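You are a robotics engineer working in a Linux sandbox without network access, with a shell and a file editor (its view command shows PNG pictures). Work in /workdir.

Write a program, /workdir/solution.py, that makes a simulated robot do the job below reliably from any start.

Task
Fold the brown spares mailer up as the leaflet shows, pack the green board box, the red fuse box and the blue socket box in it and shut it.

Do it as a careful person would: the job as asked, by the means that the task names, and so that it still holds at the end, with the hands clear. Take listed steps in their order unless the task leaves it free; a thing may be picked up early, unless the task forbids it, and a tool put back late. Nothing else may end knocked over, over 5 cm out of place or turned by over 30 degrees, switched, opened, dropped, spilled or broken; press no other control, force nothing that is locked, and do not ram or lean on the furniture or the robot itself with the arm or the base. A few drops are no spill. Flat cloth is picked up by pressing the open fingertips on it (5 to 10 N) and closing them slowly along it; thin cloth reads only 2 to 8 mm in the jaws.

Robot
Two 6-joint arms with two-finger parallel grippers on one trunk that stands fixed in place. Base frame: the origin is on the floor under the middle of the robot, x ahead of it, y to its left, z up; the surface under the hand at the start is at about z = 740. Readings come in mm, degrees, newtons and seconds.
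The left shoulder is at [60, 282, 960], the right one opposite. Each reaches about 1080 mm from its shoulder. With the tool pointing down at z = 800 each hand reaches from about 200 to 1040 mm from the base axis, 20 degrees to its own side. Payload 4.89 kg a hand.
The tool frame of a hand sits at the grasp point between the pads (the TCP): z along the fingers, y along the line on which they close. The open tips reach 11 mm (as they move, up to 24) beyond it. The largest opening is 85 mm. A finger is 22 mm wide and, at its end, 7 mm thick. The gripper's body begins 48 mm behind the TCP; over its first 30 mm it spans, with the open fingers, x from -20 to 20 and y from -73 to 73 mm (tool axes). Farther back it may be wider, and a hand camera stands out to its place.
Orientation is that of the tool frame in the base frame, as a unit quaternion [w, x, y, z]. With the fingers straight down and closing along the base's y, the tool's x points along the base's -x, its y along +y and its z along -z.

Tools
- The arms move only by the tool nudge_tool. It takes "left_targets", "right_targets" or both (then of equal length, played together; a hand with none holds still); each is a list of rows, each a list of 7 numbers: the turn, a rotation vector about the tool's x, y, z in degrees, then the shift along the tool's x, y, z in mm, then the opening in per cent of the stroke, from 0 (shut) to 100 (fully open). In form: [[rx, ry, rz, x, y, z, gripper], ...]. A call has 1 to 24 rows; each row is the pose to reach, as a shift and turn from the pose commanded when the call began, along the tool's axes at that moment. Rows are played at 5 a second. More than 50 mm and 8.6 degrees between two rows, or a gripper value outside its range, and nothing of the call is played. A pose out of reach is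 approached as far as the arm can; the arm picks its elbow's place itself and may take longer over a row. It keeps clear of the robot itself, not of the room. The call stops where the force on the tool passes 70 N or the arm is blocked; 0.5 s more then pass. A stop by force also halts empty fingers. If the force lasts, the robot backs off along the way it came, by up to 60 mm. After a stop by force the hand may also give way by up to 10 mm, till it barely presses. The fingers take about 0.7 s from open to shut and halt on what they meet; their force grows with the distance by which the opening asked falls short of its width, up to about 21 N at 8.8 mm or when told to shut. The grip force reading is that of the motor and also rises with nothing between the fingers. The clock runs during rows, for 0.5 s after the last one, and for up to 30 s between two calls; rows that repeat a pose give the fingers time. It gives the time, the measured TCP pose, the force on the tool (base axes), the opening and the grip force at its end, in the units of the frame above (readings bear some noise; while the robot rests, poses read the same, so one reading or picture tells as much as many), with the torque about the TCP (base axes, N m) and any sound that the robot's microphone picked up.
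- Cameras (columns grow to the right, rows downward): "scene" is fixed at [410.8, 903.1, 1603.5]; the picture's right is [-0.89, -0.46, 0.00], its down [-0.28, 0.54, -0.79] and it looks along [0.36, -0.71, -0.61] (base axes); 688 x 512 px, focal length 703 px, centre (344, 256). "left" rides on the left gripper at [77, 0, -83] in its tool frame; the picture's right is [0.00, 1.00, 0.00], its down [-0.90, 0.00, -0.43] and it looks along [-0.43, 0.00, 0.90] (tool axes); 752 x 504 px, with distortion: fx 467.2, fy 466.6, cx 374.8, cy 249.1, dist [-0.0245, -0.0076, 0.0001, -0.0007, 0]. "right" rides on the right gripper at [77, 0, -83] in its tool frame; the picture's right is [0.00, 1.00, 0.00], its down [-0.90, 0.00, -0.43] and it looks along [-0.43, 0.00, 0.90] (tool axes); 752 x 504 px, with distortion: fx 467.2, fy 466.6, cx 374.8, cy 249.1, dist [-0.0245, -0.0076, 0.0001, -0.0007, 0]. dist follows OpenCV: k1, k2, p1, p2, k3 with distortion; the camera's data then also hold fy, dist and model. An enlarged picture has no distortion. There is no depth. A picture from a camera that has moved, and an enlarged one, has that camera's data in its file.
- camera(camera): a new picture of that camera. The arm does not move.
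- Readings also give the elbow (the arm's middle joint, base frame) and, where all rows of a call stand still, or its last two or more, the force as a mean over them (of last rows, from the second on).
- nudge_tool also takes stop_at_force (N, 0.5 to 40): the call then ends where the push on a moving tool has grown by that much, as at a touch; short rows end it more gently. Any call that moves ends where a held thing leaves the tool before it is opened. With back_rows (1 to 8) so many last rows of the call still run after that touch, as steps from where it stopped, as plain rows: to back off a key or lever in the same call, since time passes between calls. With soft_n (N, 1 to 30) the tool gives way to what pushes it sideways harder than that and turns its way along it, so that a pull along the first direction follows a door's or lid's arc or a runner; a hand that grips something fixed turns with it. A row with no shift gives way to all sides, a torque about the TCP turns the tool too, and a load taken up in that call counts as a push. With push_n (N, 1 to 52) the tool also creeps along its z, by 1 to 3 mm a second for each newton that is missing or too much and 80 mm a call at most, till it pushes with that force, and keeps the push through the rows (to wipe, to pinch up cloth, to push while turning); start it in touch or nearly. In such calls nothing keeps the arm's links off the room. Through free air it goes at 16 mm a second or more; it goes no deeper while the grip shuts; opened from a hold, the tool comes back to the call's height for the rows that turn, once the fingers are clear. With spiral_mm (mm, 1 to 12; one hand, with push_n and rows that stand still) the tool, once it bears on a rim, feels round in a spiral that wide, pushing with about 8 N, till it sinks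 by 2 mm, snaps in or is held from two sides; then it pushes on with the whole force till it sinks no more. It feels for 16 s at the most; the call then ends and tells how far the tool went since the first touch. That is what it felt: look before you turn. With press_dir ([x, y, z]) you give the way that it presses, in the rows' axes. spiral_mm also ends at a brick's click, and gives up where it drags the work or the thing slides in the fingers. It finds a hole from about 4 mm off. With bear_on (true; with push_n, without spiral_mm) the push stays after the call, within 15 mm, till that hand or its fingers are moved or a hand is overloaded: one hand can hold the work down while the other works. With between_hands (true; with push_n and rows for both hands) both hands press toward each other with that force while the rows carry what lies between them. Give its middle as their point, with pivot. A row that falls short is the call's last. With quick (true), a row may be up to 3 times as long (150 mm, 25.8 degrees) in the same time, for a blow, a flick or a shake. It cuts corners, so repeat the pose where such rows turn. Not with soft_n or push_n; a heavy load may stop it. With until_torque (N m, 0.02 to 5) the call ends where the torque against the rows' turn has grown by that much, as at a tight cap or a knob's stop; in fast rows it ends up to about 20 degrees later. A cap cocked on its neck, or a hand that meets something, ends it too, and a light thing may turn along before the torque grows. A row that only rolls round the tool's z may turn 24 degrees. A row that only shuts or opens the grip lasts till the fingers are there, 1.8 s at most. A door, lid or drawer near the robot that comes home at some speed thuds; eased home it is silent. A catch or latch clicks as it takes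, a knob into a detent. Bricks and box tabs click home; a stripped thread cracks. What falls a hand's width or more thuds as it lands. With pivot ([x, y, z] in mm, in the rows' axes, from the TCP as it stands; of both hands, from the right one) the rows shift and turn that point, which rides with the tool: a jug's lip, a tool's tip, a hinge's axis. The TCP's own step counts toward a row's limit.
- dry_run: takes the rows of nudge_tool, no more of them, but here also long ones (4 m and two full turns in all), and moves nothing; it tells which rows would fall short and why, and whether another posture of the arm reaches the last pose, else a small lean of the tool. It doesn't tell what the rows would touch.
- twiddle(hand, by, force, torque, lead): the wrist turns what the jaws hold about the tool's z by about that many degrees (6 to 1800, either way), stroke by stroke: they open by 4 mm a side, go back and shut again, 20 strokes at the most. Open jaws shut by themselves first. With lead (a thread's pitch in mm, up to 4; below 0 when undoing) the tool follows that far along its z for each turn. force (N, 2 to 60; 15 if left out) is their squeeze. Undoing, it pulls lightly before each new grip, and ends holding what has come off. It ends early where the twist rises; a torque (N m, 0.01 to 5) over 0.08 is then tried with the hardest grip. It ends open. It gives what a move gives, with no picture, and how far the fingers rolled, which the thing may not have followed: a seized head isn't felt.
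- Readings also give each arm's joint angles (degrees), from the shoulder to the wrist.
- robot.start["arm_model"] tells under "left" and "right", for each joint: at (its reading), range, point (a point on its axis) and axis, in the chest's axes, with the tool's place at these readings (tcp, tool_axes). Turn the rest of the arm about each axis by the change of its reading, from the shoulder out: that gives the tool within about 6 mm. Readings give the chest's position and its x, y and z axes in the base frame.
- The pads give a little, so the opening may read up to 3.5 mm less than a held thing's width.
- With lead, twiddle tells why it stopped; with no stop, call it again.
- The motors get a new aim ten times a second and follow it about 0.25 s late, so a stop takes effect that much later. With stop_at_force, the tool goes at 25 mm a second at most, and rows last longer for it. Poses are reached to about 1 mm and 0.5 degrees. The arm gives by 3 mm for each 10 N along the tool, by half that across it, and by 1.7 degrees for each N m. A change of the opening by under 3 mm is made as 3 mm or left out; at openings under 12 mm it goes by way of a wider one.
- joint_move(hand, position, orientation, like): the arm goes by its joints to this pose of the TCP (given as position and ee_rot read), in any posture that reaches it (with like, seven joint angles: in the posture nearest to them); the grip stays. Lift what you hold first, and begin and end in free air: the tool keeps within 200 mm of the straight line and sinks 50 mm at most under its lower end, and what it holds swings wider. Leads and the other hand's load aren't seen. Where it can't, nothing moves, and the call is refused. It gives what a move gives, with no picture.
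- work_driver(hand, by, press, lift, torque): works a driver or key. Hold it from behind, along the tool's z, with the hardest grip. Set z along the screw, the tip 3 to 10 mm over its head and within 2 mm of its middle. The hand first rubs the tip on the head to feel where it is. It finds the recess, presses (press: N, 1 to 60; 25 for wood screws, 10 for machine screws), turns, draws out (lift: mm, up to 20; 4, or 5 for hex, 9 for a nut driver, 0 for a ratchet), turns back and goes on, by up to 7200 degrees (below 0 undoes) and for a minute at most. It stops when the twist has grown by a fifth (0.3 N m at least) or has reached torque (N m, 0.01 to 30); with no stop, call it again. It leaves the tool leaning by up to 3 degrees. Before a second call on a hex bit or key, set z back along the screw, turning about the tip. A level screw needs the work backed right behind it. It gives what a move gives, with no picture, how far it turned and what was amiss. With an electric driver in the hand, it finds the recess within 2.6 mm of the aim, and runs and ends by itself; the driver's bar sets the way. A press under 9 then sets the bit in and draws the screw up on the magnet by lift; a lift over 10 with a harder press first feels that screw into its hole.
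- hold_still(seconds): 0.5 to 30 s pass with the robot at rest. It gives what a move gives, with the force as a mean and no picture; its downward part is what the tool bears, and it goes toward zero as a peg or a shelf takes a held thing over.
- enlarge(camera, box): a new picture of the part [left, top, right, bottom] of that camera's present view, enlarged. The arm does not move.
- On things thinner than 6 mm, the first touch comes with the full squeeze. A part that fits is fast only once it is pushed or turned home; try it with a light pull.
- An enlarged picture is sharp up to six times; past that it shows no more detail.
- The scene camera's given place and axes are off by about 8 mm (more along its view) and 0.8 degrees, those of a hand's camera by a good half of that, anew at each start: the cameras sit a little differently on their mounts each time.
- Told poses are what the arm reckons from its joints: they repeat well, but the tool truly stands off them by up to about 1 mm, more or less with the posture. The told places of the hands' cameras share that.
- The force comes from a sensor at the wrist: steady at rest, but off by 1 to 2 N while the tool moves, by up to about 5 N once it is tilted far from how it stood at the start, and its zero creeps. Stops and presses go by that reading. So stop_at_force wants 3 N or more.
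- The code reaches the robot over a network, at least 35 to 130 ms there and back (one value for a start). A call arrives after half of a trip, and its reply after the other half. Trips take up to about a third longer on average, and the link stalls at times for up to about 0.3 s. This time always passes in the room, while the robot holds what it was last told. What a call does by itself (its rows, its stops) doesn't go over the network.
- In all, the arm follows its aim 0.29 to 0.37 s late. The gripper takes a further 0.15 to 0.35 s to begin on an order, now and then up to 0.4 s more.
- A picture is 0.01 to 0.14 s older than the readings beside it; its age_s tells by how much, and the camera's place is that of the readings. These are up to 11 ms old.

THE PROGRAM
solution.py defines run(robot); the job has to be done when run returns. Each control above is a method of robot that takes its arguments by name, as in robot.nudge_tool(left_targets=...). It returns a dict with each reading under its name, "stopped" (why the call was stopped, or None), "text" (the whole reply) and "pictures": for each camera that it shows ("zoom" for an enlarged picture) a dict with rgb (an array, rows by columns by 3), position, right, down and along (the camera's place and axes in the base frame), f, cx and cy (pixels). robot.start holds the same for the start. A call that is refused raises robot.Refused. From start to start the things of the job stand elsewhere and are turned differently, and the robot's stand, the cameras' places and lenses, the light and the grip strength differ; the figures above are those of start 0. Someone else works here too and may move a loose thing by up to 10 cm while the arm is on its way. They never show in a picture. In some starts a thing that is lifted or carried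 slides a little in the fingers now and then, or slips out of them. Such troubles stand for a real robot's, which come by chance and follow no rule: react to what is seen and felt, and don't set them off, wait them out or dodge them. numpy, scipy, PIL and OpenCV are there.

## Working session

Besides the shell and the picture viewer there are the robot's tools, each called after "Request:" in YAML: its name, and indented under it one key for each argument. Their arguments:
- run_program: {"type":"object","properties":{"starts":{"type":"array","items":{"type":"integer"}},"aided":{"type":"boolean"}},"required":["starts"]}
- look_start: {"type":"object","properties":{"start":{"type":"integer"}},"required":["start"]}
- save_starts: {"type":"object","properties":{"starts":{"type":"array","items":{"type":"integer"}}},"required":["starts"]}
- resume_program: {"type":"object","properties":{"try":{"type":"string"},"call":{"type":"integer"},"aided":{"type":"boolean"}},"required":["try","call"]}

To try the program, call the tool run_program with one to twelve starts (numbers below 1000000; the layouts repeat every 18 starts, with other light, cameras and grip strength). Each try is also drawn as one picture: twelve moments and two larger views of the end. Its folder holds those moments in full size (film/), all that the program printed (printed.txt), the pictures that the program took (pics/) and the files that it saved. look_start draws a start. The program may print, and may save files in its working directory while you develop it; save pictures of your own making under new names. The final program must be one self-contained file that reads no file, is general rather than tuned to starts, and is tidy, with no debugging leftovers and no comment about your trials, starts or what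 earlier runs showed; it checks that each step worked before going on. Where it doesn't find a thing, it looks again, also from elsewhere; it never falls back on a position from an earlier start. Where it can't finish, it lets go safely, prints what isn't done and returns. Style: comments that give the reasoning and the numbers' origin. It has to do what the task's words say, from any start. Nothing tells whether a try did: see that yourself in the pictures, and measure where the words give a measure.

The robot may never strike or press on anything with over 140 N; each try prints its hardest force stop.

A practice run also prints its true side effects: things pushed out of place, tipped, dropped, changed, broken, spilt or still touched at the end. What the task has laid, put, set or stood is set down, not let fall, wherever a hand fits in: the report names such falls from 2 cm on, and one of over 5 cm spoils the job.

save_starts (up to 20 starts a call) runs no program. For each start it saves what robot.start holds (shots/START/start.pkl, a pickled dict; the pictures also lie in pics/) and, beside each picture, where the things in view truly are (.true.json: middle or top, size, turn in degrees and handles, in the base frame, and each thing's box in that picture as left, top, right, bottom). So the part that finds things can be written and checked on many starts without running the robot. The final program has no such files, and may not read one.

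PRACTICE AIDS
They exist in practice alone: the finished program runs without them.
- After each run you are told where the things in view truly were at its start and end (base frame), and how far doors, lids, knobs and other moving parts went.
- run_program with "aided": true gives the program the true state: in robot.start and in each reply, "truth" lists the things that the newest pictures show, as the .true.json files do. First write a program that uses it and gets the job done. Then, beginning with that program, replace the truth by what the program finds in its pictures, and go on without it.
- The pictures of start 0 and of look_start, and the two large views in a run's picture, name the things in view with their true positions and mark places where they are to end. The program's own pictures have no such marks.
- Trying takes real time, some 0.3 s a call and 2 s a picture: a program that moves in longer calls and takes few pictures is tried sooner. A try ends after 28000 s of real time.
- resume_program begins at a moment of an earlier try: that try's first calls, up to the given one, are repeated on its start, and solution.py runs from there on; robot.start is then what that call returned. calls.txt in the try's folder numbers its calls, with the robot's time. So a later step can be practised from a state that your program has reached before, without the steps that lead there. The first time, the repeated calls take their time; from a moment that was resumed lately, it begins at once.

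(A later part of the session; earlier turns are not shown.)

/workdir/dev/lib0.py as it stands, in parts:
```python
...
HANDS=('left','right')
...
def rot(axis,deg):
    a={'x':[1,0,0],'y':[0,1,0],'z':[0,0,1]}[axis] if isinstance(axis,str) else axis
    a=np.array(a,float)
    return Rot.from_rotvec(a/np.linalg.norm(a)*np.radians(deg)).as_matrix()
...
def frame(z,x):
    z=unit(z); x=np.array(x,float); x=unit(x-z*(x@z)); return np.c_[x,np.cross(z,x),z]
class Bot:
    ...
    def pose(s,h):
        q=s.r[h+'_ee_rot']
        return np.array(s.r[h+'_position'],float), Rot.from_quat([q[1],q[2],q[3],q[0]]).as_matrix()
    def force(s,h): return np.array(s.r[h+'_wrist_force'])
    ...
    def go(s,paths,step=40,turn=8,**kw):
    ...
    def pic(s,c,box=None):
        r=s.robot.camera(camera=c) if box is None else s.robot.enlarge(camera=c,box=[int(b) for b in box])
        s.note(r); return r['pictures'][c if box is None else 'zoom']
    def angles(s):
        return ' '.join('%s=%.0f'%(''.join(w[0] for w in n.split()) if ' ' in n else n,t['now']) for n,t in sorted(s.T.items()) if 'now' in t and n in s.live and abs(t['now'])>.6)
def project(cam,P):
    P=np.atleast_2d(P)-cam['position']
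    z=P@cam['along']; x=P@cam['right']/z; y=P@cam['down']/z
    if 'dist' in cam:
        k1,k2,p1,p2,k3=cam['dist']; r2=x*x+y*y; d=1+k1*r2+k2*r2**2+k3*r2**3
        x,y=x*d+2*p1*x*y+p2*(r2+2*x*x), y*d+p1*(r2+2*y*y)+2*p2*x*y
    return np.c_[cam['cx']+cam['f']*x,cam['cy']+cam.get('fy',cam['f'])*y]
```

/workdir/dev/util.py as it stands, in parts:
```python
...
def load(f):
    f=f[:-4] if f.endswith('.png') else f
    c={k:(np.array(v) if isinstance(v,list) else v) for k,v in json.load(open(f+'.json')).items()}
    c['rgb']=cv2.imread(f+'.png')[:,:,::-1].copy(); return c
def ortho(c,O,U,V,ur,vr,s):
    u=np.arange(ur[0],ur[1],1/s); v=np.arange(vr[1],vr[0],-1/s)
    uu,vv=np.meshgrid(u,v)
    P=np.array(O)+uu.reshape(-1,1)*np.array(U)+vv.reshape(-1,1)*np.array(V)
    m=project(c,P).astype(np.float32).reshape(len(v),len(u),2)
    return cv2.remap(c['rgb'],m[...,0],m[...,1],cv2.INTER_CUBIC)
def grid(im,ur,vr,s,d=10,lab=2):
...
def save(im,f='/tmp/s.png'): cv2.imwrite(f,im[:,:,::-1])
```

```bash
cd /workdir; cat dev/e2.py dev/mk.sh dev/sheet.py dev/util.py; ls start0 start0/pics shots/0 shots/0/pics; cat runs/011*/log.txt | head -80
```

```text
def run(robot):
    b=Bot(robot); b.T['brown spares mailer']['yaw']=-97.3; B=Blank(b)
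    zr=[-sd(45),0,-cd(45)]; xr=[0,-1,0]; xl=[-1,0,0]; dn=[0,0,-1]
    b.go({'right':[B.tip([0,60,120],dn,xr,100,11),B.tip([0,60,10],dn,xr,100,11)]})
    b.go({'right':[B.tip([0,60,-2],dn,xr,100,11)]},step=3)
    b.go({'right':[B.tip([0,-15,-2],dn,xr,100,11)]},step=8)
    b.go({'right':[B.tip([0,-15,60],dn,xr,100,11)]}); st(b,B,'up',['right'])
    B=Blank(b)
    R=B.R@frame([0,sd(45),-cd(45)],xr); c=np.array([-11,0,24.])
    def P(y,zz): return {'left':[(B.w([-25,y,zz])-R@c,R,0)]}
    def s(tag):
        p,Rm=b.pose('left'); q=B.l(p+Rm@c); F=B.R.T@(b.force('left')-f0)
        log(tag,q,F,'M%.0f'%((q[1]+54)*F[2]-(q[2]-1.5)*F[1]),B.l(b.T['brown spares mailer']['centre']),b.angles(),b.r['stopped'] or '')
    b.go({'right':[B.tip([10,25,120],zr,xr),B.tip([10,25,15],zr,xr)],'left':[(B.w([-150,-135,200]),R,0),P(-140,40)['left'][0]]})
    b.go({'right':[B.tip([10,25,-10],zr,xr)]},step=3); st(b,B,'press')
    b.pic('scene')
    b.go(P(-135,-12)); f0=b.force('left'); s('air')
    b.go(P(-105,-12)); s('under')
    shot(b,B)
    def A(a,r=48): return P(-54-r*cd(a)-1.5*sd(a),1.5+r*sd(a)-1.5*cd(a))
    cur=0
    for a in (5,10,20,30,40,50,'o',60,70,80,90,'o',90,100,110,'o',110,120,130,'o',130,140,150,'o'):
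        if a=='o':
            seq=np.linspace(cur,0,7)[1:]
            for x in seq: b.go(A(x),step=10); s('   back %d'%x)
            cur=0
            b.r=robot.hold_still(seconds=10); b.note(b.r); s('wait')
        else:
            b.go({'left':[A(x)['left'][0] for x in np.linspace(cur,a,int((a-cur)/10)+2)[1:]]},step=10); s('a%d'%a); cur=a
            if a==130: shot(b,B)
    shot(b,B)
    for t in (30,30):
        b.r=robot.hold_still(seconds=t); b.note(b.r); s('wait')
#!/bin/bash
# usage: mk.sh file1 file2 ... -> solution.py
cd /workdir/dev; cat "$@" > /workdir/solution.py; python3 -m py_compile /workdir/solution.py
#!/usr/bin/env python3
"""sheet.py RUN [glob] [cols] [width] [from] [to] -> /tmp/s.png"""
import sys,glob,os
from PIL import Image, ImageDraw
run=sys.argv[1]
if not os.path.isdir(run):
    run=sorted(glob.glob('/workdir/runs/*'))[-1] if run=='last' else sorted(glob.glob('/workdir/runs/%s*'%run))[-1]
pat=sys.argv[2] if len(sys.argv)>2 else '*'
cols=int(sys.argv[3]) if len(sys.argv)>3 else 3
w=int(sys.argv[4]) if len(sys.argv)>4 else 520
fs=sorted(f for p in pat.split(',') for f in glob.glob(run+'/pics/'+p+'.png') if not os.path.basename(f).startswith('000'))
a=int(sys.argv[5]) if len(sys.argv)>5 else 0
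b=int(sys.argv[6]) if len(sys.argv)>6 else len(fs)
print(run,len(fs)); fs=fs[a:b]
h=int(w*0.72)
W=Image.new('RGB',(cols*w,((len(fs)+cols-1)//cols)*h),'white')
for i,f in enumerate(fs):
    im=Image.open(f).convert('RGB'); s=min(w/im.width,h/im.height); im=im.resize((int(im.width*s),int(im.height*s)),Image.LANCZOS)
    d=ImageDraw.Draw(im); d.rectangle([0,0,64,12],fill='white'); d.text((2,0),os.path.basename(f)[:-4],fill='red')
    W.paste(im,((i%cols)*w,(i//cols)*h))
W.save('/tmp/s.png')
import json,numpy as np,cv2,glob
exec(open('/workdir/dev/lib0.py').read())
def load(f):
    f=f[:-4] if f.endswith('.png') else f
    c={k:(np.array(v) if isinstance(v,list) else v) for k,v in json.load(open(f+'.json')).items()}
    c['rgb']=cv2.imread(f+'.png')[:,:,::-1].copy(); return c
def ortho(c,O,U,V,ur,vr,s):
    u=np.arange(ur[0],ur[1],1/s); v=np.arange(vr[1],vr[0],-1/s)
    uu,vv=np.meshgrid(u,v)
    P=np.array(O)+uu.reshape(-1,1)*np.array(U)+vv.reshape(-1,1)*np.array(V)
    m=project(c,P).astype(np.float32).reshape(len(v),len(u),2)
    return cv2.remap(c['rgb'],m[...,0],m[...,1],cv2.INTER_CUBIC)
def grid(im,ur,vr,s,d=10,lab=2):
    im=im.copy(); o=im.copy()
    for u in range(int(np.ceil(ur[0]/d)*d),int(ur[1]),d):
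        x=int(round((u-ur[0])*s)); cv2.line(o,(x,0),(x,im.shape[0]),(255,0,0) if u%(5*d)==0 else (255,255,0),1)
    for v in range(int(np.ceil(vr[0]/d)*d),int(vr[1]),d):
        y=int(round((vr[1]-v)*s)); cv2.line(o,(0,y),(im.shape[1],y),(255,0,0) if v%(5*d)==0 else (255,255,0),1)
    im=cv2.addWeighted(im,.6,o,.4,0)
    for u in range(int(np.ceil(ur[0]/d/lab)*d*lab),int(ur[1]),d*lab):
        cv2.putText(im,str(u),(int((u-ur[0])*s)-10,12),0,.4,(255,0,255),1)
    for v in range(int(np.ceil(vr[0]/d/lab)*d*lab),int(vr[1]),d*lab):
        cv2.putText(im,str(v),(0,int((vr[1]-v)*s)+4),0,.4,(255,0,255),1)
    return im
def save(im,f='/tmp/s.png'): cv2.imwrite(f,im[:,:,::-1])
shots/0:
pics
start.pkl

shots/0/pics:
000_left.json
000_left.png
000_left.true.json
000_right.json
000_right.png
000_right.true.json
000_scene.json
000_scene.png
000_scene.true.json

start0:
pics

start0/pics:
000_left.json
000_left.png
000_right.json
000_right.png
000_scene.json
000_scene.png
up |r [ -0.1 -15.2 47.2] F[-0.4 -0.3 -0.4]  |M -1 -65 2 y-98 t0| 
press |l [ -25.3 -148.7 32.4] F[-0.9 1.6 -0.1]|r [ 9.9 24.8 5.9] F[ 3.4 -4.4 31.9]  |M 0 0 1 y-98 t0| 
air [ -25.9 -135.6  -11.6] [0. 0. 0.] M0 [0. 0. 1.]  
under [ -25.9 -104.8  -11.7] [ 0.2  0.2 -0.1] M8 [0. 0. 1.]  
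a5 [ -26.1 -102.3    4.1] [ 0.8 -3.1 -4.1] M206 [0. 0. 1.] fw=14 
a10 [ -25.7 -101.8    7.6] [-0.8 -1.1 -4.7] M232 [0. 0. 1.] fw=17 
a20 [-26.4 -99.8  17.1] [ 1.  -1.3 -4. ] M203 [0. 0. 1.] fw=26 
a30 [-26.  -96.6  25. ] [-0.4 -1.9 -4.5] M236 [0. 0. 1.] fw=33 
a40 [-26.  -92.3  30.8] [ 0.5 -1.7 -3.9] M200 [0. 0. 1.] fw=40 
a50 [-25.8 -86.5  37.6] [-0.6 -2.  -5.4] M248 [0. 0. 1.] fw=50 
   back 41 [-25.9 -90.9  33.5] [-1.  -0.9 -2.3] M115 [0. 0. 1.] fw=43 
   back 33 [-25.7 -95.3  27.9] [ 0.2 -1.5 -0.5] M60 [0. 0. 1.] fw=36 
   back 25 [-25.8 -98.3  21. ] [-0.5 -0.9 -0.5] M39 [0. 0. 1.] fw=30 
   back 16 [ -26.2 -100.3   13.9] [-0.5  0.1 -0.2] M8 [0. 0. 1.] fw=23 
   back 8 [ -25.6 -101.7    7.3] [ 0.5 -0.   0.1] M-5 [0. 0. 1.] fw=22 
   back 0 [ -26.2 -101.9    0.5] [ 0.6  0.1 -0.2] M10 [0. 0. 1.] fw=22 
wait [ -26.2 -101.8    0.6] [ 0.3 -0.1  0. ] M-0 [-0.1  1.   1. ] fw=22 
a60 [-26.1 -79.6  41.7] [ 0.2 -3.6 -3.1] M224 [-0.1  1.   1. ] fw=59 
a70 [-26.  -72.4  45.7] [-1.3 -3.2 -3.2] M201 [-0.1  1.   1. ] fw=68 
a80 [-26.1 -64.9  48. ] [-0.5 -3.5 -2.9] M194 [-0.1  1.   1. ] fw=78 
a90 [-26.2 -56.   49.7] [-1.6 -4.1 -1. ] M197 [-0.1  1.   1. ] fw=89 
   back 75 [-26.1 -67.4  47.9] [-0.1 -1.7  0.2] M77 [-0.1  1.   1. ] fw=75 
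   back 60 [-25.4 -79.6  42.5] [-1.5 -0.9 -0.5] M50 [-0.1  1.   1. ] fw=59 
   back 45 [-25.7 -88.7  33.8] [0.  0.4 0.3] M-24 [-0.1  1.   1. ] fw=44 
   back 30 [-25.4 -96.3  23.9] [ 0.2 -0.1  0. ] M2 [-0.1  1.   1. ] fw=43 
   back 15 [ -25.3 -100.9   12.1] [ 0.3  0.3 -0.6] M25 [-0.1  1.   1. ] fw=43 
   back 0 [ -25.4 -101.8   -0.3] [-0.2 -0.3  0.2] M-10 [-0.1  1.   1. ] fw=43 
wait [ -25.3 -101.8   -0.2] [-0.  -0.4 -0.1] M4 [-0.1  1.   1. ] fw=43 
a90 [-25.6 -56.5  49. ] [-0.8 -4.2 -0.7] M199 [-0.1  1.   1. ] fw=88 
a100 [-25.5 -48.3  48.8] [-0.4 -3.9  0. ] M184 [-0.1  1.   1. ] fw=98 
a110 [-25.5 -39.6  47.4] [ 0.2 -3.7 -0.3] M166 [-0.1  1.   1. ] fw=108 
   back 91 [-25.1 -54.4  49.6] [-0.5 -2.1 -0.8] M101 [-0.1  1.   1. ] fw=90 
   back 73 [-25.5 -69.1  46.7] [-0.2 -0.6 -0.6] M38 [-0.1  1.   1. ] fw=73 
   back 55 [-25.5 -82.2  40. ] [-0.1  0.6  0.5] M-37 [-0.1  1.   1. ] fw=55 
   back 36 [-25.5 -93.5  29.4] [ 0.2  0.2 -0.1] M-2 [-0.1  1.   1. ] fw=53 
   back 18 [-25.5 -99.8  14.9] [ 0.3  0.7 -0.1] M-5 [-0.1  1.   1. ] fw=53 
   back 0 [ -25.8 -101.3   -0.4] [ 0.1 -0.1  0.1] M-5 [-0.1  1.   1. ] fw=53 
wait [ -25.8 -101.2   -0.2] [-0.1 -0.  -0.1] M5 [-0.1  1.   1. ] fw=53 
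a110 [-25.4 -39.1  47.4] [ 0.2 -3.6  0.3] M170 [-0.1  1.   1. ] fw=108 
a120 [-25.5 -32.1  44.6] [ 1.2 -3.9  1.1] M190 [-0.1  1.   1. ] fw=117 
a130 [-25.7 -24.6  40.1] [-0.4 -3.   2.3] M183 [-0.1  1.   1. ] fw=128 
   back 108 [-25.1 -40.5  47.2] [ 0.1 -2.2 -0.9] M89 [-0.1  1.   1. ] fw=107 
   back 86 [-25.3 -58.5  49. ] [-0.3 -0.5 -0.3] M23 [-0.1  1.   1. ] fw=85 
   back 65 [-25.4 -74.8  44. ] [ 0.3  0.2 -0.2] M-6 [-0.1  1.   1. ] fw=66 
   back 43 [-25.6 -90.   32.8] [-0.4  0.  -0.1] M2 [-0.1  1.   1. ] fw=66 
   back 21 [-25.5 -99.2  17.8] [-0.1  0.4 -0.1] M-2 [-0.1  1.   1. ] fw=66 
   back 0 [ -25.8 -101.8   -0.1] [-0.3 -0.   0.4] M-19 [-0.1  1.   1. ] fw=66 
wait [ -25.8 -101.8    0.1] [-0.3 -0.   0.2] M-10 [-0.1  1.   1. ] fw=66 
a130 [-25.8 -24.8  39.8] [ 0.1 -2.1  2.6] M157 [-0.1  1.   1. ] fw=128 
a140 [-25.7 -20.   35.8] [-0.5 -6.2  6.3] M428 [-0.1  1.   1. ] fw=136 lfe=-2 rfe=-2 
a150 [-25.6 -17.6  33.4] [ -3.3 -14.2  15.7] M1024 [-0.1  1.   1. ] fw=142 lfe=-14 rfe=-14 
   back 125 [-25.7 -28.   41.4] [ 0.6 -1.4  0.1] M60 [-0.1  1.   1. ] fw=124 lfe=-3 rfe=-3 
   back 100 [-25.4 -47.1  48.8] [-0.9 -0.7  0.2] M36 [-0.1  1.   1. ] fw=99 lfe=-3 rfe=-3 
   back 75 [-26.  -67.4  47.4] [-0.3  0.2 -0.4] M-2 [-0.1  1.   1. ] fw=77 lfe=-3 rfe=-3 
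   back 50 [-25.5 -85.5  36.6] [ 0.1  0.6 -0.6] M-3 [-0.1  1.   1. ] fw=77 lfe=-3 rfe=-3 
   back 25 [-25.3 -97.3  20.2] [-0.5 -0.2  0.4] M-14 [-0.1  1.   1. ] fw=77 lfe=-3 rfe=-3 
   back 0 [ -25.5 -102.4   -0.9] [0.6 0.8 0. ] M2 [-0.1  1.   1. ] fw=77 lfe=-3 rfe=-3 
wait [ -25.3 -101.7   -0.1] [0.2 0.9 0. ] M2 [-0.1  1.   1. ] fw=77 lfe=-3 rfe=-3 
wait [ -25.3 -101.7   -0.1] [ 0.1  0.9 -0.2] M11 [-0.1  1.   1. ] fw=77 lfe=-3 rfe=-3 
wait [ -25.3 -101.7   -0.1] [0.3 1.  0. ] M2 [-0.1  1.   1. ] fw=77 lfe=-3 rfe=-3 
```

View /workdir/start0/pics/000_scene.png

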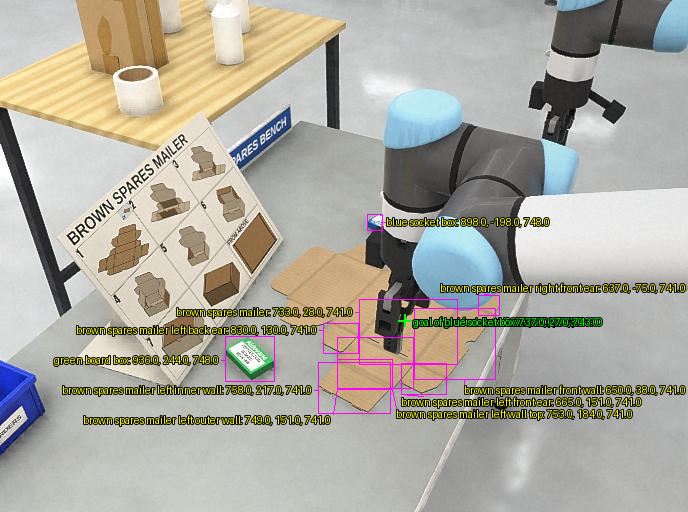

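```bash
cd /workdir; ls pics runs/011_start0 runs/011_start0/pics runs/002_start0/pics; python3 dev/sheet.py 011 '*' 2 700; python3 -c "
import json
for t in json.load(open('shots/0/pics/000_scene.true.json')): print(t)
" | cut -c1-420
```

```text
pics:

runs/002_start0/pics:
000_left.json
000_left.png
000_right.json
000_right.png
000_scene.json
000_scene.png
002_left.json
002_left.png
003_zoom.json
003_zoom.png

runs/011_start0:
calls.txt
film
film.png
log.txt
pics
printed.txt
solution.py

runs/011_start0/pics:
000_left.json
000_left.png
000_right.json
000_right.png
000_scene.json
000_scene.png
009_scene.json
009_scene.png
012_zoom.json
012_zoom.png
060_zoom.json
060_zoom.png
071_zoom.json
071_zoom.png
084_zoom.json
084_zoom.png
/workdir/runs/011_start0 5
time_s
things
```

View /tmp/s.png

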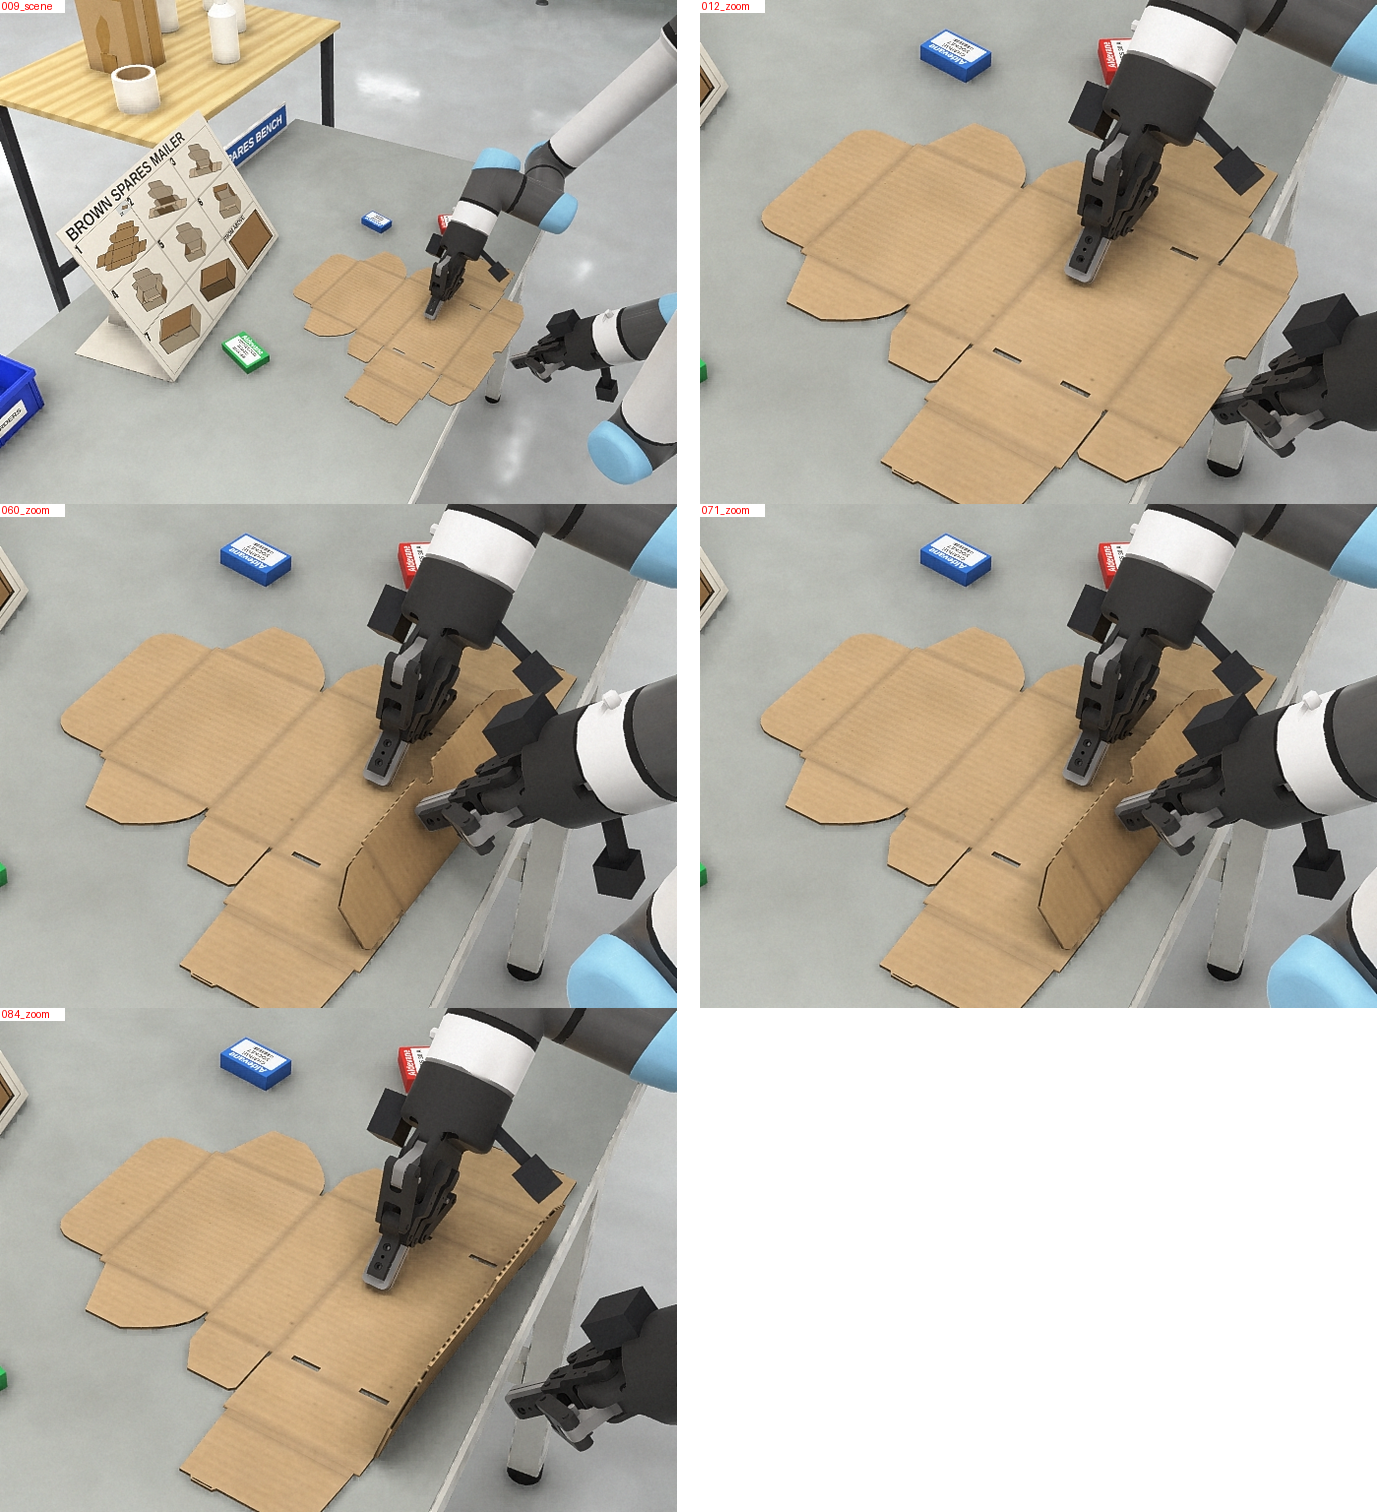

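```bash
cd /workdir; python3 -c "
import json
for t in json.load(open('shots/0/pics/000_right.true.json'))['things']: print(t)
" | cut -c1-420; ls runs/003_start0/pics runs/004_start0/pics; cat runs/011_start0/printed.txt | cut -c1-300 | head -40
```

```text
{'name': 'brown spares mailer', 'centre': [733.0, 28.0, 741.0], 'size': [186.0, 108.0, 3.0], 'yaw': -97.0, 'tilt': 0, 'foot_top_z': [740.0, 743.0], 'box': [561, 248, 761, 383]}
{'name': 'green board box', 'centre': [936.0, 244.0, 748.0], 'size': [75.0, 46.0, 16.0], 'yaw': 158.0, 'tilt': 0, 'foot_top_z': [740.0, 756.0]}
{'name': 'brown spares mailer inside', 'top': [737.0, 27.0, 743.0], 'size': [142.0, 81.0], 'yaw': -97.0}
{'name': 'red fuse box', 'centre': [762.0, -258.0, 748.0], 'size': [50.0, 34.0, 16.0], 'yaw': -60.0, 'tilt': 0, 'foot_top_z': [740.0, 756.0], 'box': [300, 319, 372, 382]}
{'name': 'blue socket box', 'centre': [898.0, -198.0, 748.0], 'size': [55.0, 36.0, 16.0], 'yaw': -15.0, 'tilt': 0, 'foot_top_z': [740.0, 756.0], 'box': [377, 436, 430, 494]}
{'name': 'brown spares mailer right inner wall', 'centre': [709.0, -162.0, 741.0], 'handles': [[706.0, -184.0, 741.0]], 'moves': 'turns', 'axis': [-0.99, 0.13, 0.0], 'pivot': [713.0, -132.0, 741.0], 'now': 0.0, 'shut_open': [90.0, 0.0], 'box': [408, 235, 507, 350]}
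{'name': 'brown spares mailer left inner wall', 'centre': [758.0, 217.0, 741.0], 'handles': [[760.0, 239.0, 741.0]], 'moves': 'turns', 'axis': [0.99, -0.13, 0.0], 'pivot': [754.0, 187.0, 741.0], 'now': 0.0, 'shut_open': [90.0, 0.0]}
{'name': 'brown spares mailer left front ear', 'centre': [665.0, 151.0, 741.0], 'handles': [[672.0, 168.0, 741.0]], 'moves': 'turns', 'axis': [0.99, -0.13, 0.0], 'pivot': [660.0, 127.0, 741.0], 'now': -0.0, 'shut_open': [90.0, 0.0]}
{'name': 'brown spares mailer right wall top', 'centre': [713.0, -129.0, 741.0], 'moves': 'turns', 'axis': [-0.99, 0.13, 0.0], 'pivot': [714.0, -126.0, 741.0], 'now': 0.0, 'shut_open': [90.0, 0.0], 'box': [477, 242, 514, 351]}
{'name': 'brown spares mailer right front ear', 'centre': [637.0, -75.0, 741.0], 'handles': [[638.0, -93.0, 741.0]], 'moves': 'turns', 'axis': [-0.99, 0.13, 0.0], 'pivot': [637.0, -51.0, 741.0], 'now': -0.0, 'shut_open': [90.0, 0.0], 'box': [536, 174, 623, 247]}
{'name': 'brown spares mailer left wall top', 'centre': [753.0, 184.0, 741.0], 'moves': 'turns', 'axis': [0.99, -0.13, 0.0], 'pivot': [753.0, 181.0, 741.0], 'now': 0.0, 'shut_open': [90.0, 0.0]}
{'name': 'brown spares mailer right outer wall', 'centre': [718.0, -96.0, 741.0], 'moves': 'turns', 'axis': [-0.99, 0.13, 0.0], 'pivot': [722.0, -65.0, 741.0], 'now': -0.0, 'shut_open': [90.0, 0.0], 'box': [482, 237, 592, 362]}
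{'name': 'brown spares mailer left outer wall', 'centre': [749.0, 151.0, 741.0], 'moves': 'turns', 'axis': [0.99, -0.13, 0.0], 'pivot': [745.0, 120.0, 741.0], 'now': -0.0, 'shut_open': [90.0, 0.0], 'box': [746, 358, 761, 383]}
{'name': 'brown spares mailer right back ear', 'centre': [801.0, -96.0, 741.0], 'handles': [[795.0, -113.0, 741.0]], 'moves': 'turns', 'axis': [-0.99, 0.13, 0.0], 'pivot': [807.0, -72.0, 741.0], 'now': 0.0, 'shut_open': [90.0, 0.0], 'box': [487, 357, 551, 412]}
{'name': 'brown spares mailer left back ear', 'centre': [830.0, 130.0, 741.0], 'handles': [[829.0, 148.0, 741.0]], 'moves': 'turns', 'axis': [0.99, -0.13, 0.0], 'pivot': [829.0, 106.0, 741.0], 'now': 0.0, 'shut_open': [90.0, 0.0], 'box': [715, 381, 760, 429]}
{'name': 'brown spares mailer front wall', 'centre': [650.0, 38.0, 741.0], 'moves': 'turns', 'axis': [0.13, 0.99, 0.0], 'pivot': [680.0, 34.0, 741.0], 'now': 0.0, 'shut_open': [90.0, 0.0], 'box': [595, 173, 761, 272]}
runs/003_start0/pics:
000_left.json
000_left.png
000_right.json
000_right.png
000_scene.json
000_scene.png
002_left.json
002_left.png
003_zoom.json
003_zoom.png
004_zoom.json
004_zoom.png
005_zoom.json
005_zoom.png
006_zoom.json
006_zoom.png
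007_zoom.json
007_zoom.png
008_zoom.json
008_zoom.png
009_zoom.json
009_zoom.png
010_zoom.json
010_zoom.png
011_zoom.json
011_zoom.png
012_scene.json
012_scene.png
017_left.json
017_left.png
022_left.json
022_left.png
024_left.json
024_left.png

runs/004_start0/pics:
000_left.json
000_left.png
000_right.json
000_right.png
000_scene.json
000_scene.png
003_left.json
003_left.png
006_left.json
006_left.png
007_zoom.json
007_zoom.png
009_left.json
009_left.png
010_zoom.json
010_zoom.png
013_left.json
013_left.png
014_zoom.json
014_zoom.png
016_left.json
016_left.png
017_zoom.json
017_zoom.png
021_left.json
021_left.png
022_zoom.json
022_zoom.png
```

```bash
cd /workdir; cat > /tmp/o.py <<'E'
import sys; sys.path.insert(0,'dev')
from util import *
ims=[]
for s in (0,2,13):
    c=load(f'shots/{s}/pics/000_scene')
    o=ortho(c,[0,0,740],[0,-1,0],[1,0,0],(-600,600),(300,1300),0.45)
    for h in ('left','right'):
        c=load(f'shots/{s}/pics/000_{h}')
        P=ortho(c,[0,0,740],[0,-1,0],[1,0,0],(-600,600),(300,1300),0.45)
        m=P.sum(2)>0
        o[m]=P[m]
    ims.append(grid(o,(-600,600),(300,1300),0.45,d=100,lab=1))
save(np.hstack(ims))
E
python3 /tmp/o.py
```

```text
(no output)
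```

View /tmp/s.png

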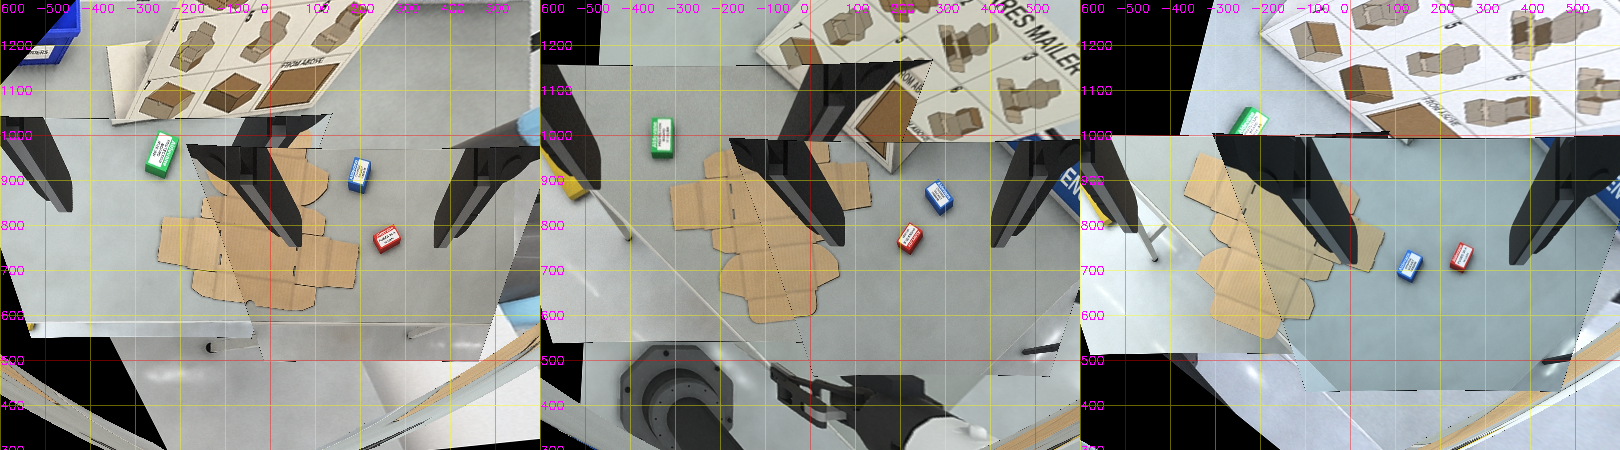

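```bash
cd /workdir
cat > dev/lib1.py <<'E'
class Blank:
    def __init__(s,b):
        m=b.T['brown spares mailer']; a=m['yaw']
        s.R=rot('z',a); s.O=np.array([m['centre'][0],m['centre'][1],740.])
    def w(s,p): return s.O+s.R@np.array(p,float)
    def l(s,p): return s.R.T@(np.array(p,float)-s.O)
    def tip(s,p,z,x,w=0,c=(0,0,0)):
        """pose with the tip centre (+c in tool axes) at p; w opening in mm"""
        R=s.R@frame(z,x); return (s.w(p)-R@(np.array(c,float)+[0,0,reach(w)]),R,w/.85)
def reach(w): return 24-56.7+math.sqrt(3249-(w/2-6)**2)
def sd(a): return math.sin(math.radians(a))
def cd(a): return math.cos(math.radians(a))
SCENE={}
def shot(b,B,half=260,c=(0,40,40)):
    if not SCENE: SCENE.update(b.pic('scene'))
    cam=SCENE; P=B.w(c); u=project(cam,P)[0]; r=half*cam['f']/np.linalg.norm(P-cam['position'])
    b.pic('scene',[max(0,u[0]-r),max(0,u[1]-r*.74),min(688,u[0]+r),min(512,u[1]+r*.74)])
LOG=open('log.txt','w')
def log(*a): print(*a,file=LOG,flush=True)
def st(b,B,tag='',hs=HANDS):
    o='%-8s'%tag
    for h in hs:
        p,R=b.pose(h); w=b.r[h+'_grip_width']; o+='|%s %s F%s w%.0f'%(h[0],np.round(B.l(p+R[:,2]*reach(w))).astype(int),np.round(B.R.T@b.force(h)).astype(int),w)
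    m=b.T['brown spares mailer']; c=B.l(m['centre'])
    extra=[l[:150] for l in b.r['text'].split('\n') if 'sound' in l or 'heard' in l or 'short' in l or 'click' in l]
    log(' '.join(o.split()).replace('[ ','['),(b.r['stopped'] or '')[:60], '|M %.0f %.0f %.0f y%.0f t%.0f|'%(*c,m['yaw'],m['tilt']), b.angles(), *extra)
DN=[0,0,-1]; FW=[0,-1,0]
def HAND(s): return 'right' if s>0 else 'left'
def lean(s,a): return [-s*sd(a),0,-cd(a)]
E
cat > dev/s1.py <<'E'
EDGE=585
def place(b):
    b.pic('scene'); B=Blank(b); xr=FW
    b.go({'right':[B.tip([0,56,120],DN,xr,85),B.tip([0,56,10],DN,xr,85)],'left':[([620,330,1000],None,0)]*2})
    b.go({'right':[B.tip([0,56,-3],DN,xr,85)]},step=3)
    B.R=rot('z',-90); B.O=np.array([EDGE+20,0,740.])
    b.go({'right':[B.tip([0,56,-3],DN,xr,85)]},step=8,turn=3)
    b.go({'right':[B.tip([0,56,80],DN,xr,85)]}); b.pic('scene'); st(b,B,'placed',['right'])
def back_wall(b,s=1):
    B=Blank(b); H=HAND(s); P=HAND(-s)
    def hold(x,y,z): return B.tip([s*x,y,z],lean(s,45),FW)
    def lift(x,y,z): return B.tip([-s*x,y,z],lean(-s,55),FW)
    def arc(a,r=195): return lift(60,54+r*cd(a),1.5+r*sd(a))
    b.go({H:[hold(25,-100,60),hold(25,-100,15)],P:[lift(120,249,120),lift(110,249,14)]}); st(b,B,'ready')
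    b.go({H:[hold(25,-100,-13)]},step=4); st(b,B,'tilt'); shot(b,B)
    b.go({P:[lift(60,249,14)]},step=10); st(b,B,'under')
    b.go({H:[hold(25,-100,25)]},step=5); st(b,B,'rel')
    b.go({H:[hold(10,5,30)]}); b.go({H:[hold(10,5,-6)]},step=5); st(b,B,'hold'); shot(b,B)
    for a0,a1 in ((10,40),(40,70)):
        b.go({P:[arc(a) for a in np.arange(a0,a1+1,5)]}); st(b,B,'a%d'%a1)
    shot(b,B)
    b.go({P:[arc(a) for a in np.arange(70,24,-5)]}); st(b,B,'back')
    b.go({H:[hold(10,5,25),hold(150,5,25)]}); b.go({H:[hold(150,5,-8)]},step=5); st(b,B,'hold2')
    for a0,a1 in ((25,70),(70,100),(100,125),(125,135),(135,145)):
        b.go({P:[arc(a) for a in np.arange(a0,a1+1,5)]}); st(b,B,'a%d'%a1)
    shot(b,B)
    b.go({P:[arc(a) for a in np.arange(145,54,-5)]}); st(b,B,'back')
    b.go({P:[lift(200,170,200)],H:[hold(150,5,40)]}); st(b,B,'done'); shot(b,B)
def front_wall(b,s=1):
    B=Blank(b); H=HAND(s); P=HAND(-s)
    def hold(x,y,z): return B.tip([s*x,y,z],lean(s,45),FW)
    def push(y,z,x=-25): return B.tip([s*x,y,z],[0,sd(45),-cd(45)],FW,0,(-11,0,0))
    def arc(a,r=48): return push(-54-r*cd(a)-1.5*sd(a),1.5+r*sd(a)-1.5*cd(a))
    b.go({H:[hold(20,5,40)]*3,P:[B.tip([-s*250,0,200],DN,FW),push(-140,100,-120),push(-140,-12)]})
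    b.go({H:[hold(20,5,-8)]},step=5); st(b,B,'hold')
    b.go({P:[push(-105,-12)]},step=10); st(b,B,'under')
    for a0,a1 in ((0,60),(60,100),(100,130),(130,140)):
        b.go({P:[arc(a) for a in np.arange(a0,a1+1,10)]},step=10); st(b,B,'a%d'%a1)
    shot(b,B)
    b.go({P:[arc(a) for a in np.arange(140,59,-10)]+[push(-120,80)]},step=10); st(b,B,'back')
    b.go({H:[hold(20,5,100)]}); st(b,B,'done'); shot(b,B)
E
cat > dev/m.py <<'E'
def run(robot):
    b=Bot(robot); place(b); back_wall(b); front_wall(b)
E
dev/mk.sh lib0.py lib1.py s1.py m.py
```

```text
(no output)
```

Request:
run_program:
  starts: [0]
  aided: true

```text
start 0: the program ran to its end; ended at 73 s after 41 calls; force stops 0; side effects: none; picture: runs/012_start0/film.png
truly, at the start (base frame, mm): brown spares mailer middle [733.0, 28.0, 741.0], turned -97.0 degrees; green board box middle [936.0, 244.0, 748.0], turned 158.0 degrees; brown spares mailer inside top [737.0, 27.0, 743.0], turned -97.0 degrees; red fuse box middle [762.0, -258.0, 748.0], turned -60.0 degrees; blue socket box middle [898.0, -198.0, 748.0], turned -15.0 degrees; brown spares mailer right inner wall middle [709.0, -162.0, 741.0], turned to 0.0 degrees (shut 90.0, open 0.0); brown spares mailer left inner wall middle [758.0, 217.0, 741.0], turned to 0.0 degrees (shut 90.0, open 0.0); brown spares mailer left front ear middle [665.0, 151.0, 741.0], turned to -0.0 degrees (shut 90.0, open 0.0); brown spares mailer right wall top middle [713.0, -129.0, 741.0], turned to 0.0 degrees (shut 90.0, open 0.0); brown spares mailer right front ear middle [637.0, -75.0, 741.0], turned to -0.0 degrees (shut 90.0, open 0.0); brown spares mailer left wall top middle [753.0, 184.0, 741.0], turned to 0.0 degrees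 (shut 90.0, open 0.0); brown spares mailer right outer wall middle [718.0, -96.0, 741.0], turned to -0.0 degrees (shut 90.0, open 0.0); brown spares mailer left outer wall middle [749.0, 151.0, 741.0], turned to -0.0 degrees (shut 90.0, open 0.0); brown spares mailer right back ear middle [801.0, -96.0, 741.0], turned to 0.0 degrees (shut 90.0, open 0.0); brown spares mailer left back ear middle [830.0, 130.0, 741.0], turned to 0.0 degrees (shut 90.0, open 0.0); brown spares mailer front wall middle [650.0, 38.0, 741.0], turned to 0.0 degrees (shut 90.0, open 0.0)
truly, at the end (base frame, mm): brown spares mailer middle [615.0, 6.0, 741.0], turned -91.0 degrees; green board box middle [936.0, 244.0, 748.0], turned 158.0 degrees; brown spares mailer inside top [619.0, 5.0, 743.0], turned -91.0 degrees; red fuse box middle [762.0, -258.0, 748.0], turned -60.0 degrees; blue socket box middle [898.0, -198.0, 748.0], turned -15.0 degrees; brown spares mailer front wall middle [550.0, 7.0, 770.0], turned to 69.6 degrees (shut 90.0, open 0.0); brown spares mailer back wall middle [690.0, 4.0, 764.0], turned to 46.0 degrees (shut 90.0, open 0.0); brown spares mailer left front ear middle [554.0, 121.0, 769.0], turned to -0.2 degrees (shut 90.0, open 0.0); brown spares mailer lid middle [748.0, 2.0, 823.0], turned to 0.3 degrees (shut 90.0, open 0.0); brown spares mailer right front ear middle [548.0, -107.0, 769.0], turned to -0.1 degrees (shut 90.0, open 0.0); brown spares mailer right back ear middle [687.0, -110.0, 762.0], turned to -1.2 degrees (shut 90.0, open 0.0); brown spares mailer right outer wall middle [612.0, -118.0, 742.0], turned to 0.1 degrees (shut 90.0, open 0.0); brown spares mailer right lid wing middle [745.0, -102.0, 824.0], turned to 0.0 degrees (shut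 90.0, open 0.0); brown spares mailer right wall top middle [611.0, -152.0, 742.0], turned to -0.5 degrees (shut 90.0, open 0.0); brown spares mailer tuck flap middle [802.0, 1.0, 881.0], turned to 1.3 degrees (shut 90.0, open 0.0); brown spares mailer left back ear middle [692.0, 117.0, 762.0], turned to 0.1 degrees (shut 90.0, open 0.0)
truly, parts that move: brown spares mailer right inner wall turns from 90 (shut) to 0 (open) degrees: 0 at the start, 0 to 0.9 on the way, 0.9 at the end; brown spares mailer left inner wall turns from 90 (shut) to 0 (open) degrees: 0 at the start, 0 to 0 on the way, 0 at the end; brown spares mailer left front ear turns from 90 (shut) to 0 (open) degrees: -0 at the start, -0.3 to -0 on the way, -0.2 at the end; brown spares mailer right wall top turns from 90 (shut) to 0 (open) degrees: 0 at the start, -0.5 to 0.6 on the way, -0.5 at the end; brown spares mailer right front ear turns from 90 (shut) to 0 (open) degrees: -0 at the start, -0.1 to -0 on the way, -0.1 at the end; brown spares mailer left wall top turns from 90 (shut) to 0 (open) degrees: 0 at the start, -0.3 to 0 on the way, -0.2 at the end; brown spares mailer right outer wall turns from 90 (shut) to 0 (open) degrees: -0 at the start, -0.1 to 2.5 on the way, 0.1 at the end; brown spares mailer left outer wall turns from 90 (shut) to 0 (open) degrees: -0 at the start, -0 to 0.5 on the way, 0.2 at the end
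```

```bash
cd /workdir; cat $(ls -d runs/* | tail -1)/log.txt; python3 dev/sheet.py last '*zoom' 3 500
```

```text
placed |r [0 55 80] F[0 0 0] w85  |M -7 13 2 y-90 t0| 
ready |l [-111 249 14] F[-1 -1 2] w0|r [25 -100 16] F[2 3 0] w0  |M 0 0 2 y-90 t0| 
tilt |l [-111 249 14] F[-1 -1 2] w0|r [25 -100 -13] F[2 2 1] w0  |M -0 -5 13 y-90 t20| fw=-1
under |l [-60 249 14] F[-1 -1 2] w0|r [25 -100 -13] F[2 2 1] w0  |M -0 -5 13 y-90 t20| fw=-1
rel |l [-60 249 14] F[-1 -1 2] w0|r [25 -100 25] F[2 2 0] w0  |M -0 -3 7 y-90 t8| fw=-1
hold |l [-60 249 15] F[-2 0 1] w0|r [10 5 6] F[3 -3 29] w0  |M 1 -3 1 y-91 t0| bw=8 fw=-1 lid=6
a40 |l [-61 203 127] F[-1 0 2] w0|r [10 5 6] F[3 -3 29] w0  |M 1 -3 1 y-91 t0| bw=38 fw=-1 lid=12 tf=3
a70 |l [-60 121 185] F[-1 0 3] w0|r [10 5 6] F[3 -3 29] w0  |M 1 -3 1 y-91 t0| bw=66 fw=-1 lid=11 tf=3
back |l [-61 231 83] F[-1 -1 2] w0|r [10 5 6] F[3 -3 29] w0  |M 1 -3 1 y-91 t0| bw=31 fw=-1 lid=1 tf=2
hold2 |l [-61 230 84] F[-1 -1 3] w0|r [150 5 6] F[1 -6 36] w0  |M 1 -3 2 y-91 t0| bw=31 lid=1 tf=2
a70 |l [-60 121 185] F[-1 -1 2] w0|r [150 5 6] F[1 -6 36] w0  |M 1 -4 7 y-91 t3| bw=67 lid=8 riw=1 row=2 tf=2
a100 |l [-61 20 193] F[-1 0 3] w0|r [150 5 6] F[1 -5 36] w0  |M 1 -4 9 y-91 t4| bw=99 lid=8 riw=1 row=2 tf=2
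a125 |l [-60 -58 161] F[-1 -1 3] w0|r [150 5 6] F[1 -6 36] w0  |M 1 -4 2 y-91 t0| bw=46 fw=-1 rbe=-1 riw=1
a135 |l [-60 -84 139] F[0 -2 3] w0|r [150 5 6] F[1 -5 36] w0  |M 1 -4 2 y-91 t0| bw=46 fw=-1 rbe=-1 riw=1
a145 |l [-60 -106 113] F[-1 -2 3] w0|r [150 5 6] F[1 -5 36] w0  |M 1 -3 2 y-91 t0| bw=46 fw=-1 rbe=-1 riw=1
back |l [-61 165 161] F[-1 -2 2] w0|r [150 5 6] F[1 -5 36] w0  |M 1 -3 2 y-91 t0| bw=46 rbe=-1 riw=1 tf=1
done |l [-201 170 199] F[-1 -2 2] w0|r [150 5 40] F[2 3 -1] w0  |M 1 -3 2 y-91 t0| bw=46 fw=-1 rbe=-1 riw=1 tf=1
hold |l [-25 -148 -19] F[-1 1 0] w0|r [20 5 6] F[3 -5 34] w0  |M 0 0 1 y-91 t0| bw=46 fw=-1 rbe=-1 riw=1
under |l [-25 -113 -20] F[-1 1 0] w0|r [20 5 6] F[3 -5 35] w0  |M 0 0 1 y-91 t0| bw=46 fw=-1 rbe=-1 riw=1
a60 |l [-25 -88 34] F[0 -1 -5] w0|r [20 5 6] F[3 -4 34] w0  |M 0 0 1 y-91 t0| bw=46 fw=58 rbe=-1 riw=1
a100 |l [-25 -56 42] F[-1 -3 -1] w0|r [20 6 6] F[3 -4 34] w0  |M 0 0 1 y-91 t0| bw=46 fw=99 rbe=-1 riw=1
a130 |l [-25 -33 34] F[1 -3 2] w0|r [20 6 6] F[2 -4 35] w0  |M 0 0 1 y-91 t0| bw=46 fw=127 rbe=-1
a140 |l [-25 -28 30] F[0 -5 6] w0|r [20 6 6] F[3 -2 34] w0  |M 0 0 1 y-91 t0| bw=46 fw=134 rbe=-1
back |l [-26 -128 72] F[0 1 0] w0|r [20 6 6] F[3 -3 34] w0  |M 0 0 1 y-91 t0| bw=46 fw=70 rbe=-1 riw=1
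done |l [-26 -128 72] F[-1 1 0] w0|r [20 5 100] F[2 3 0] w0  |M 0 0 1 y-91 t0| bw=46 fw=70 rbe=-1 tf=1
/workdir/runs/012_start0 7
```

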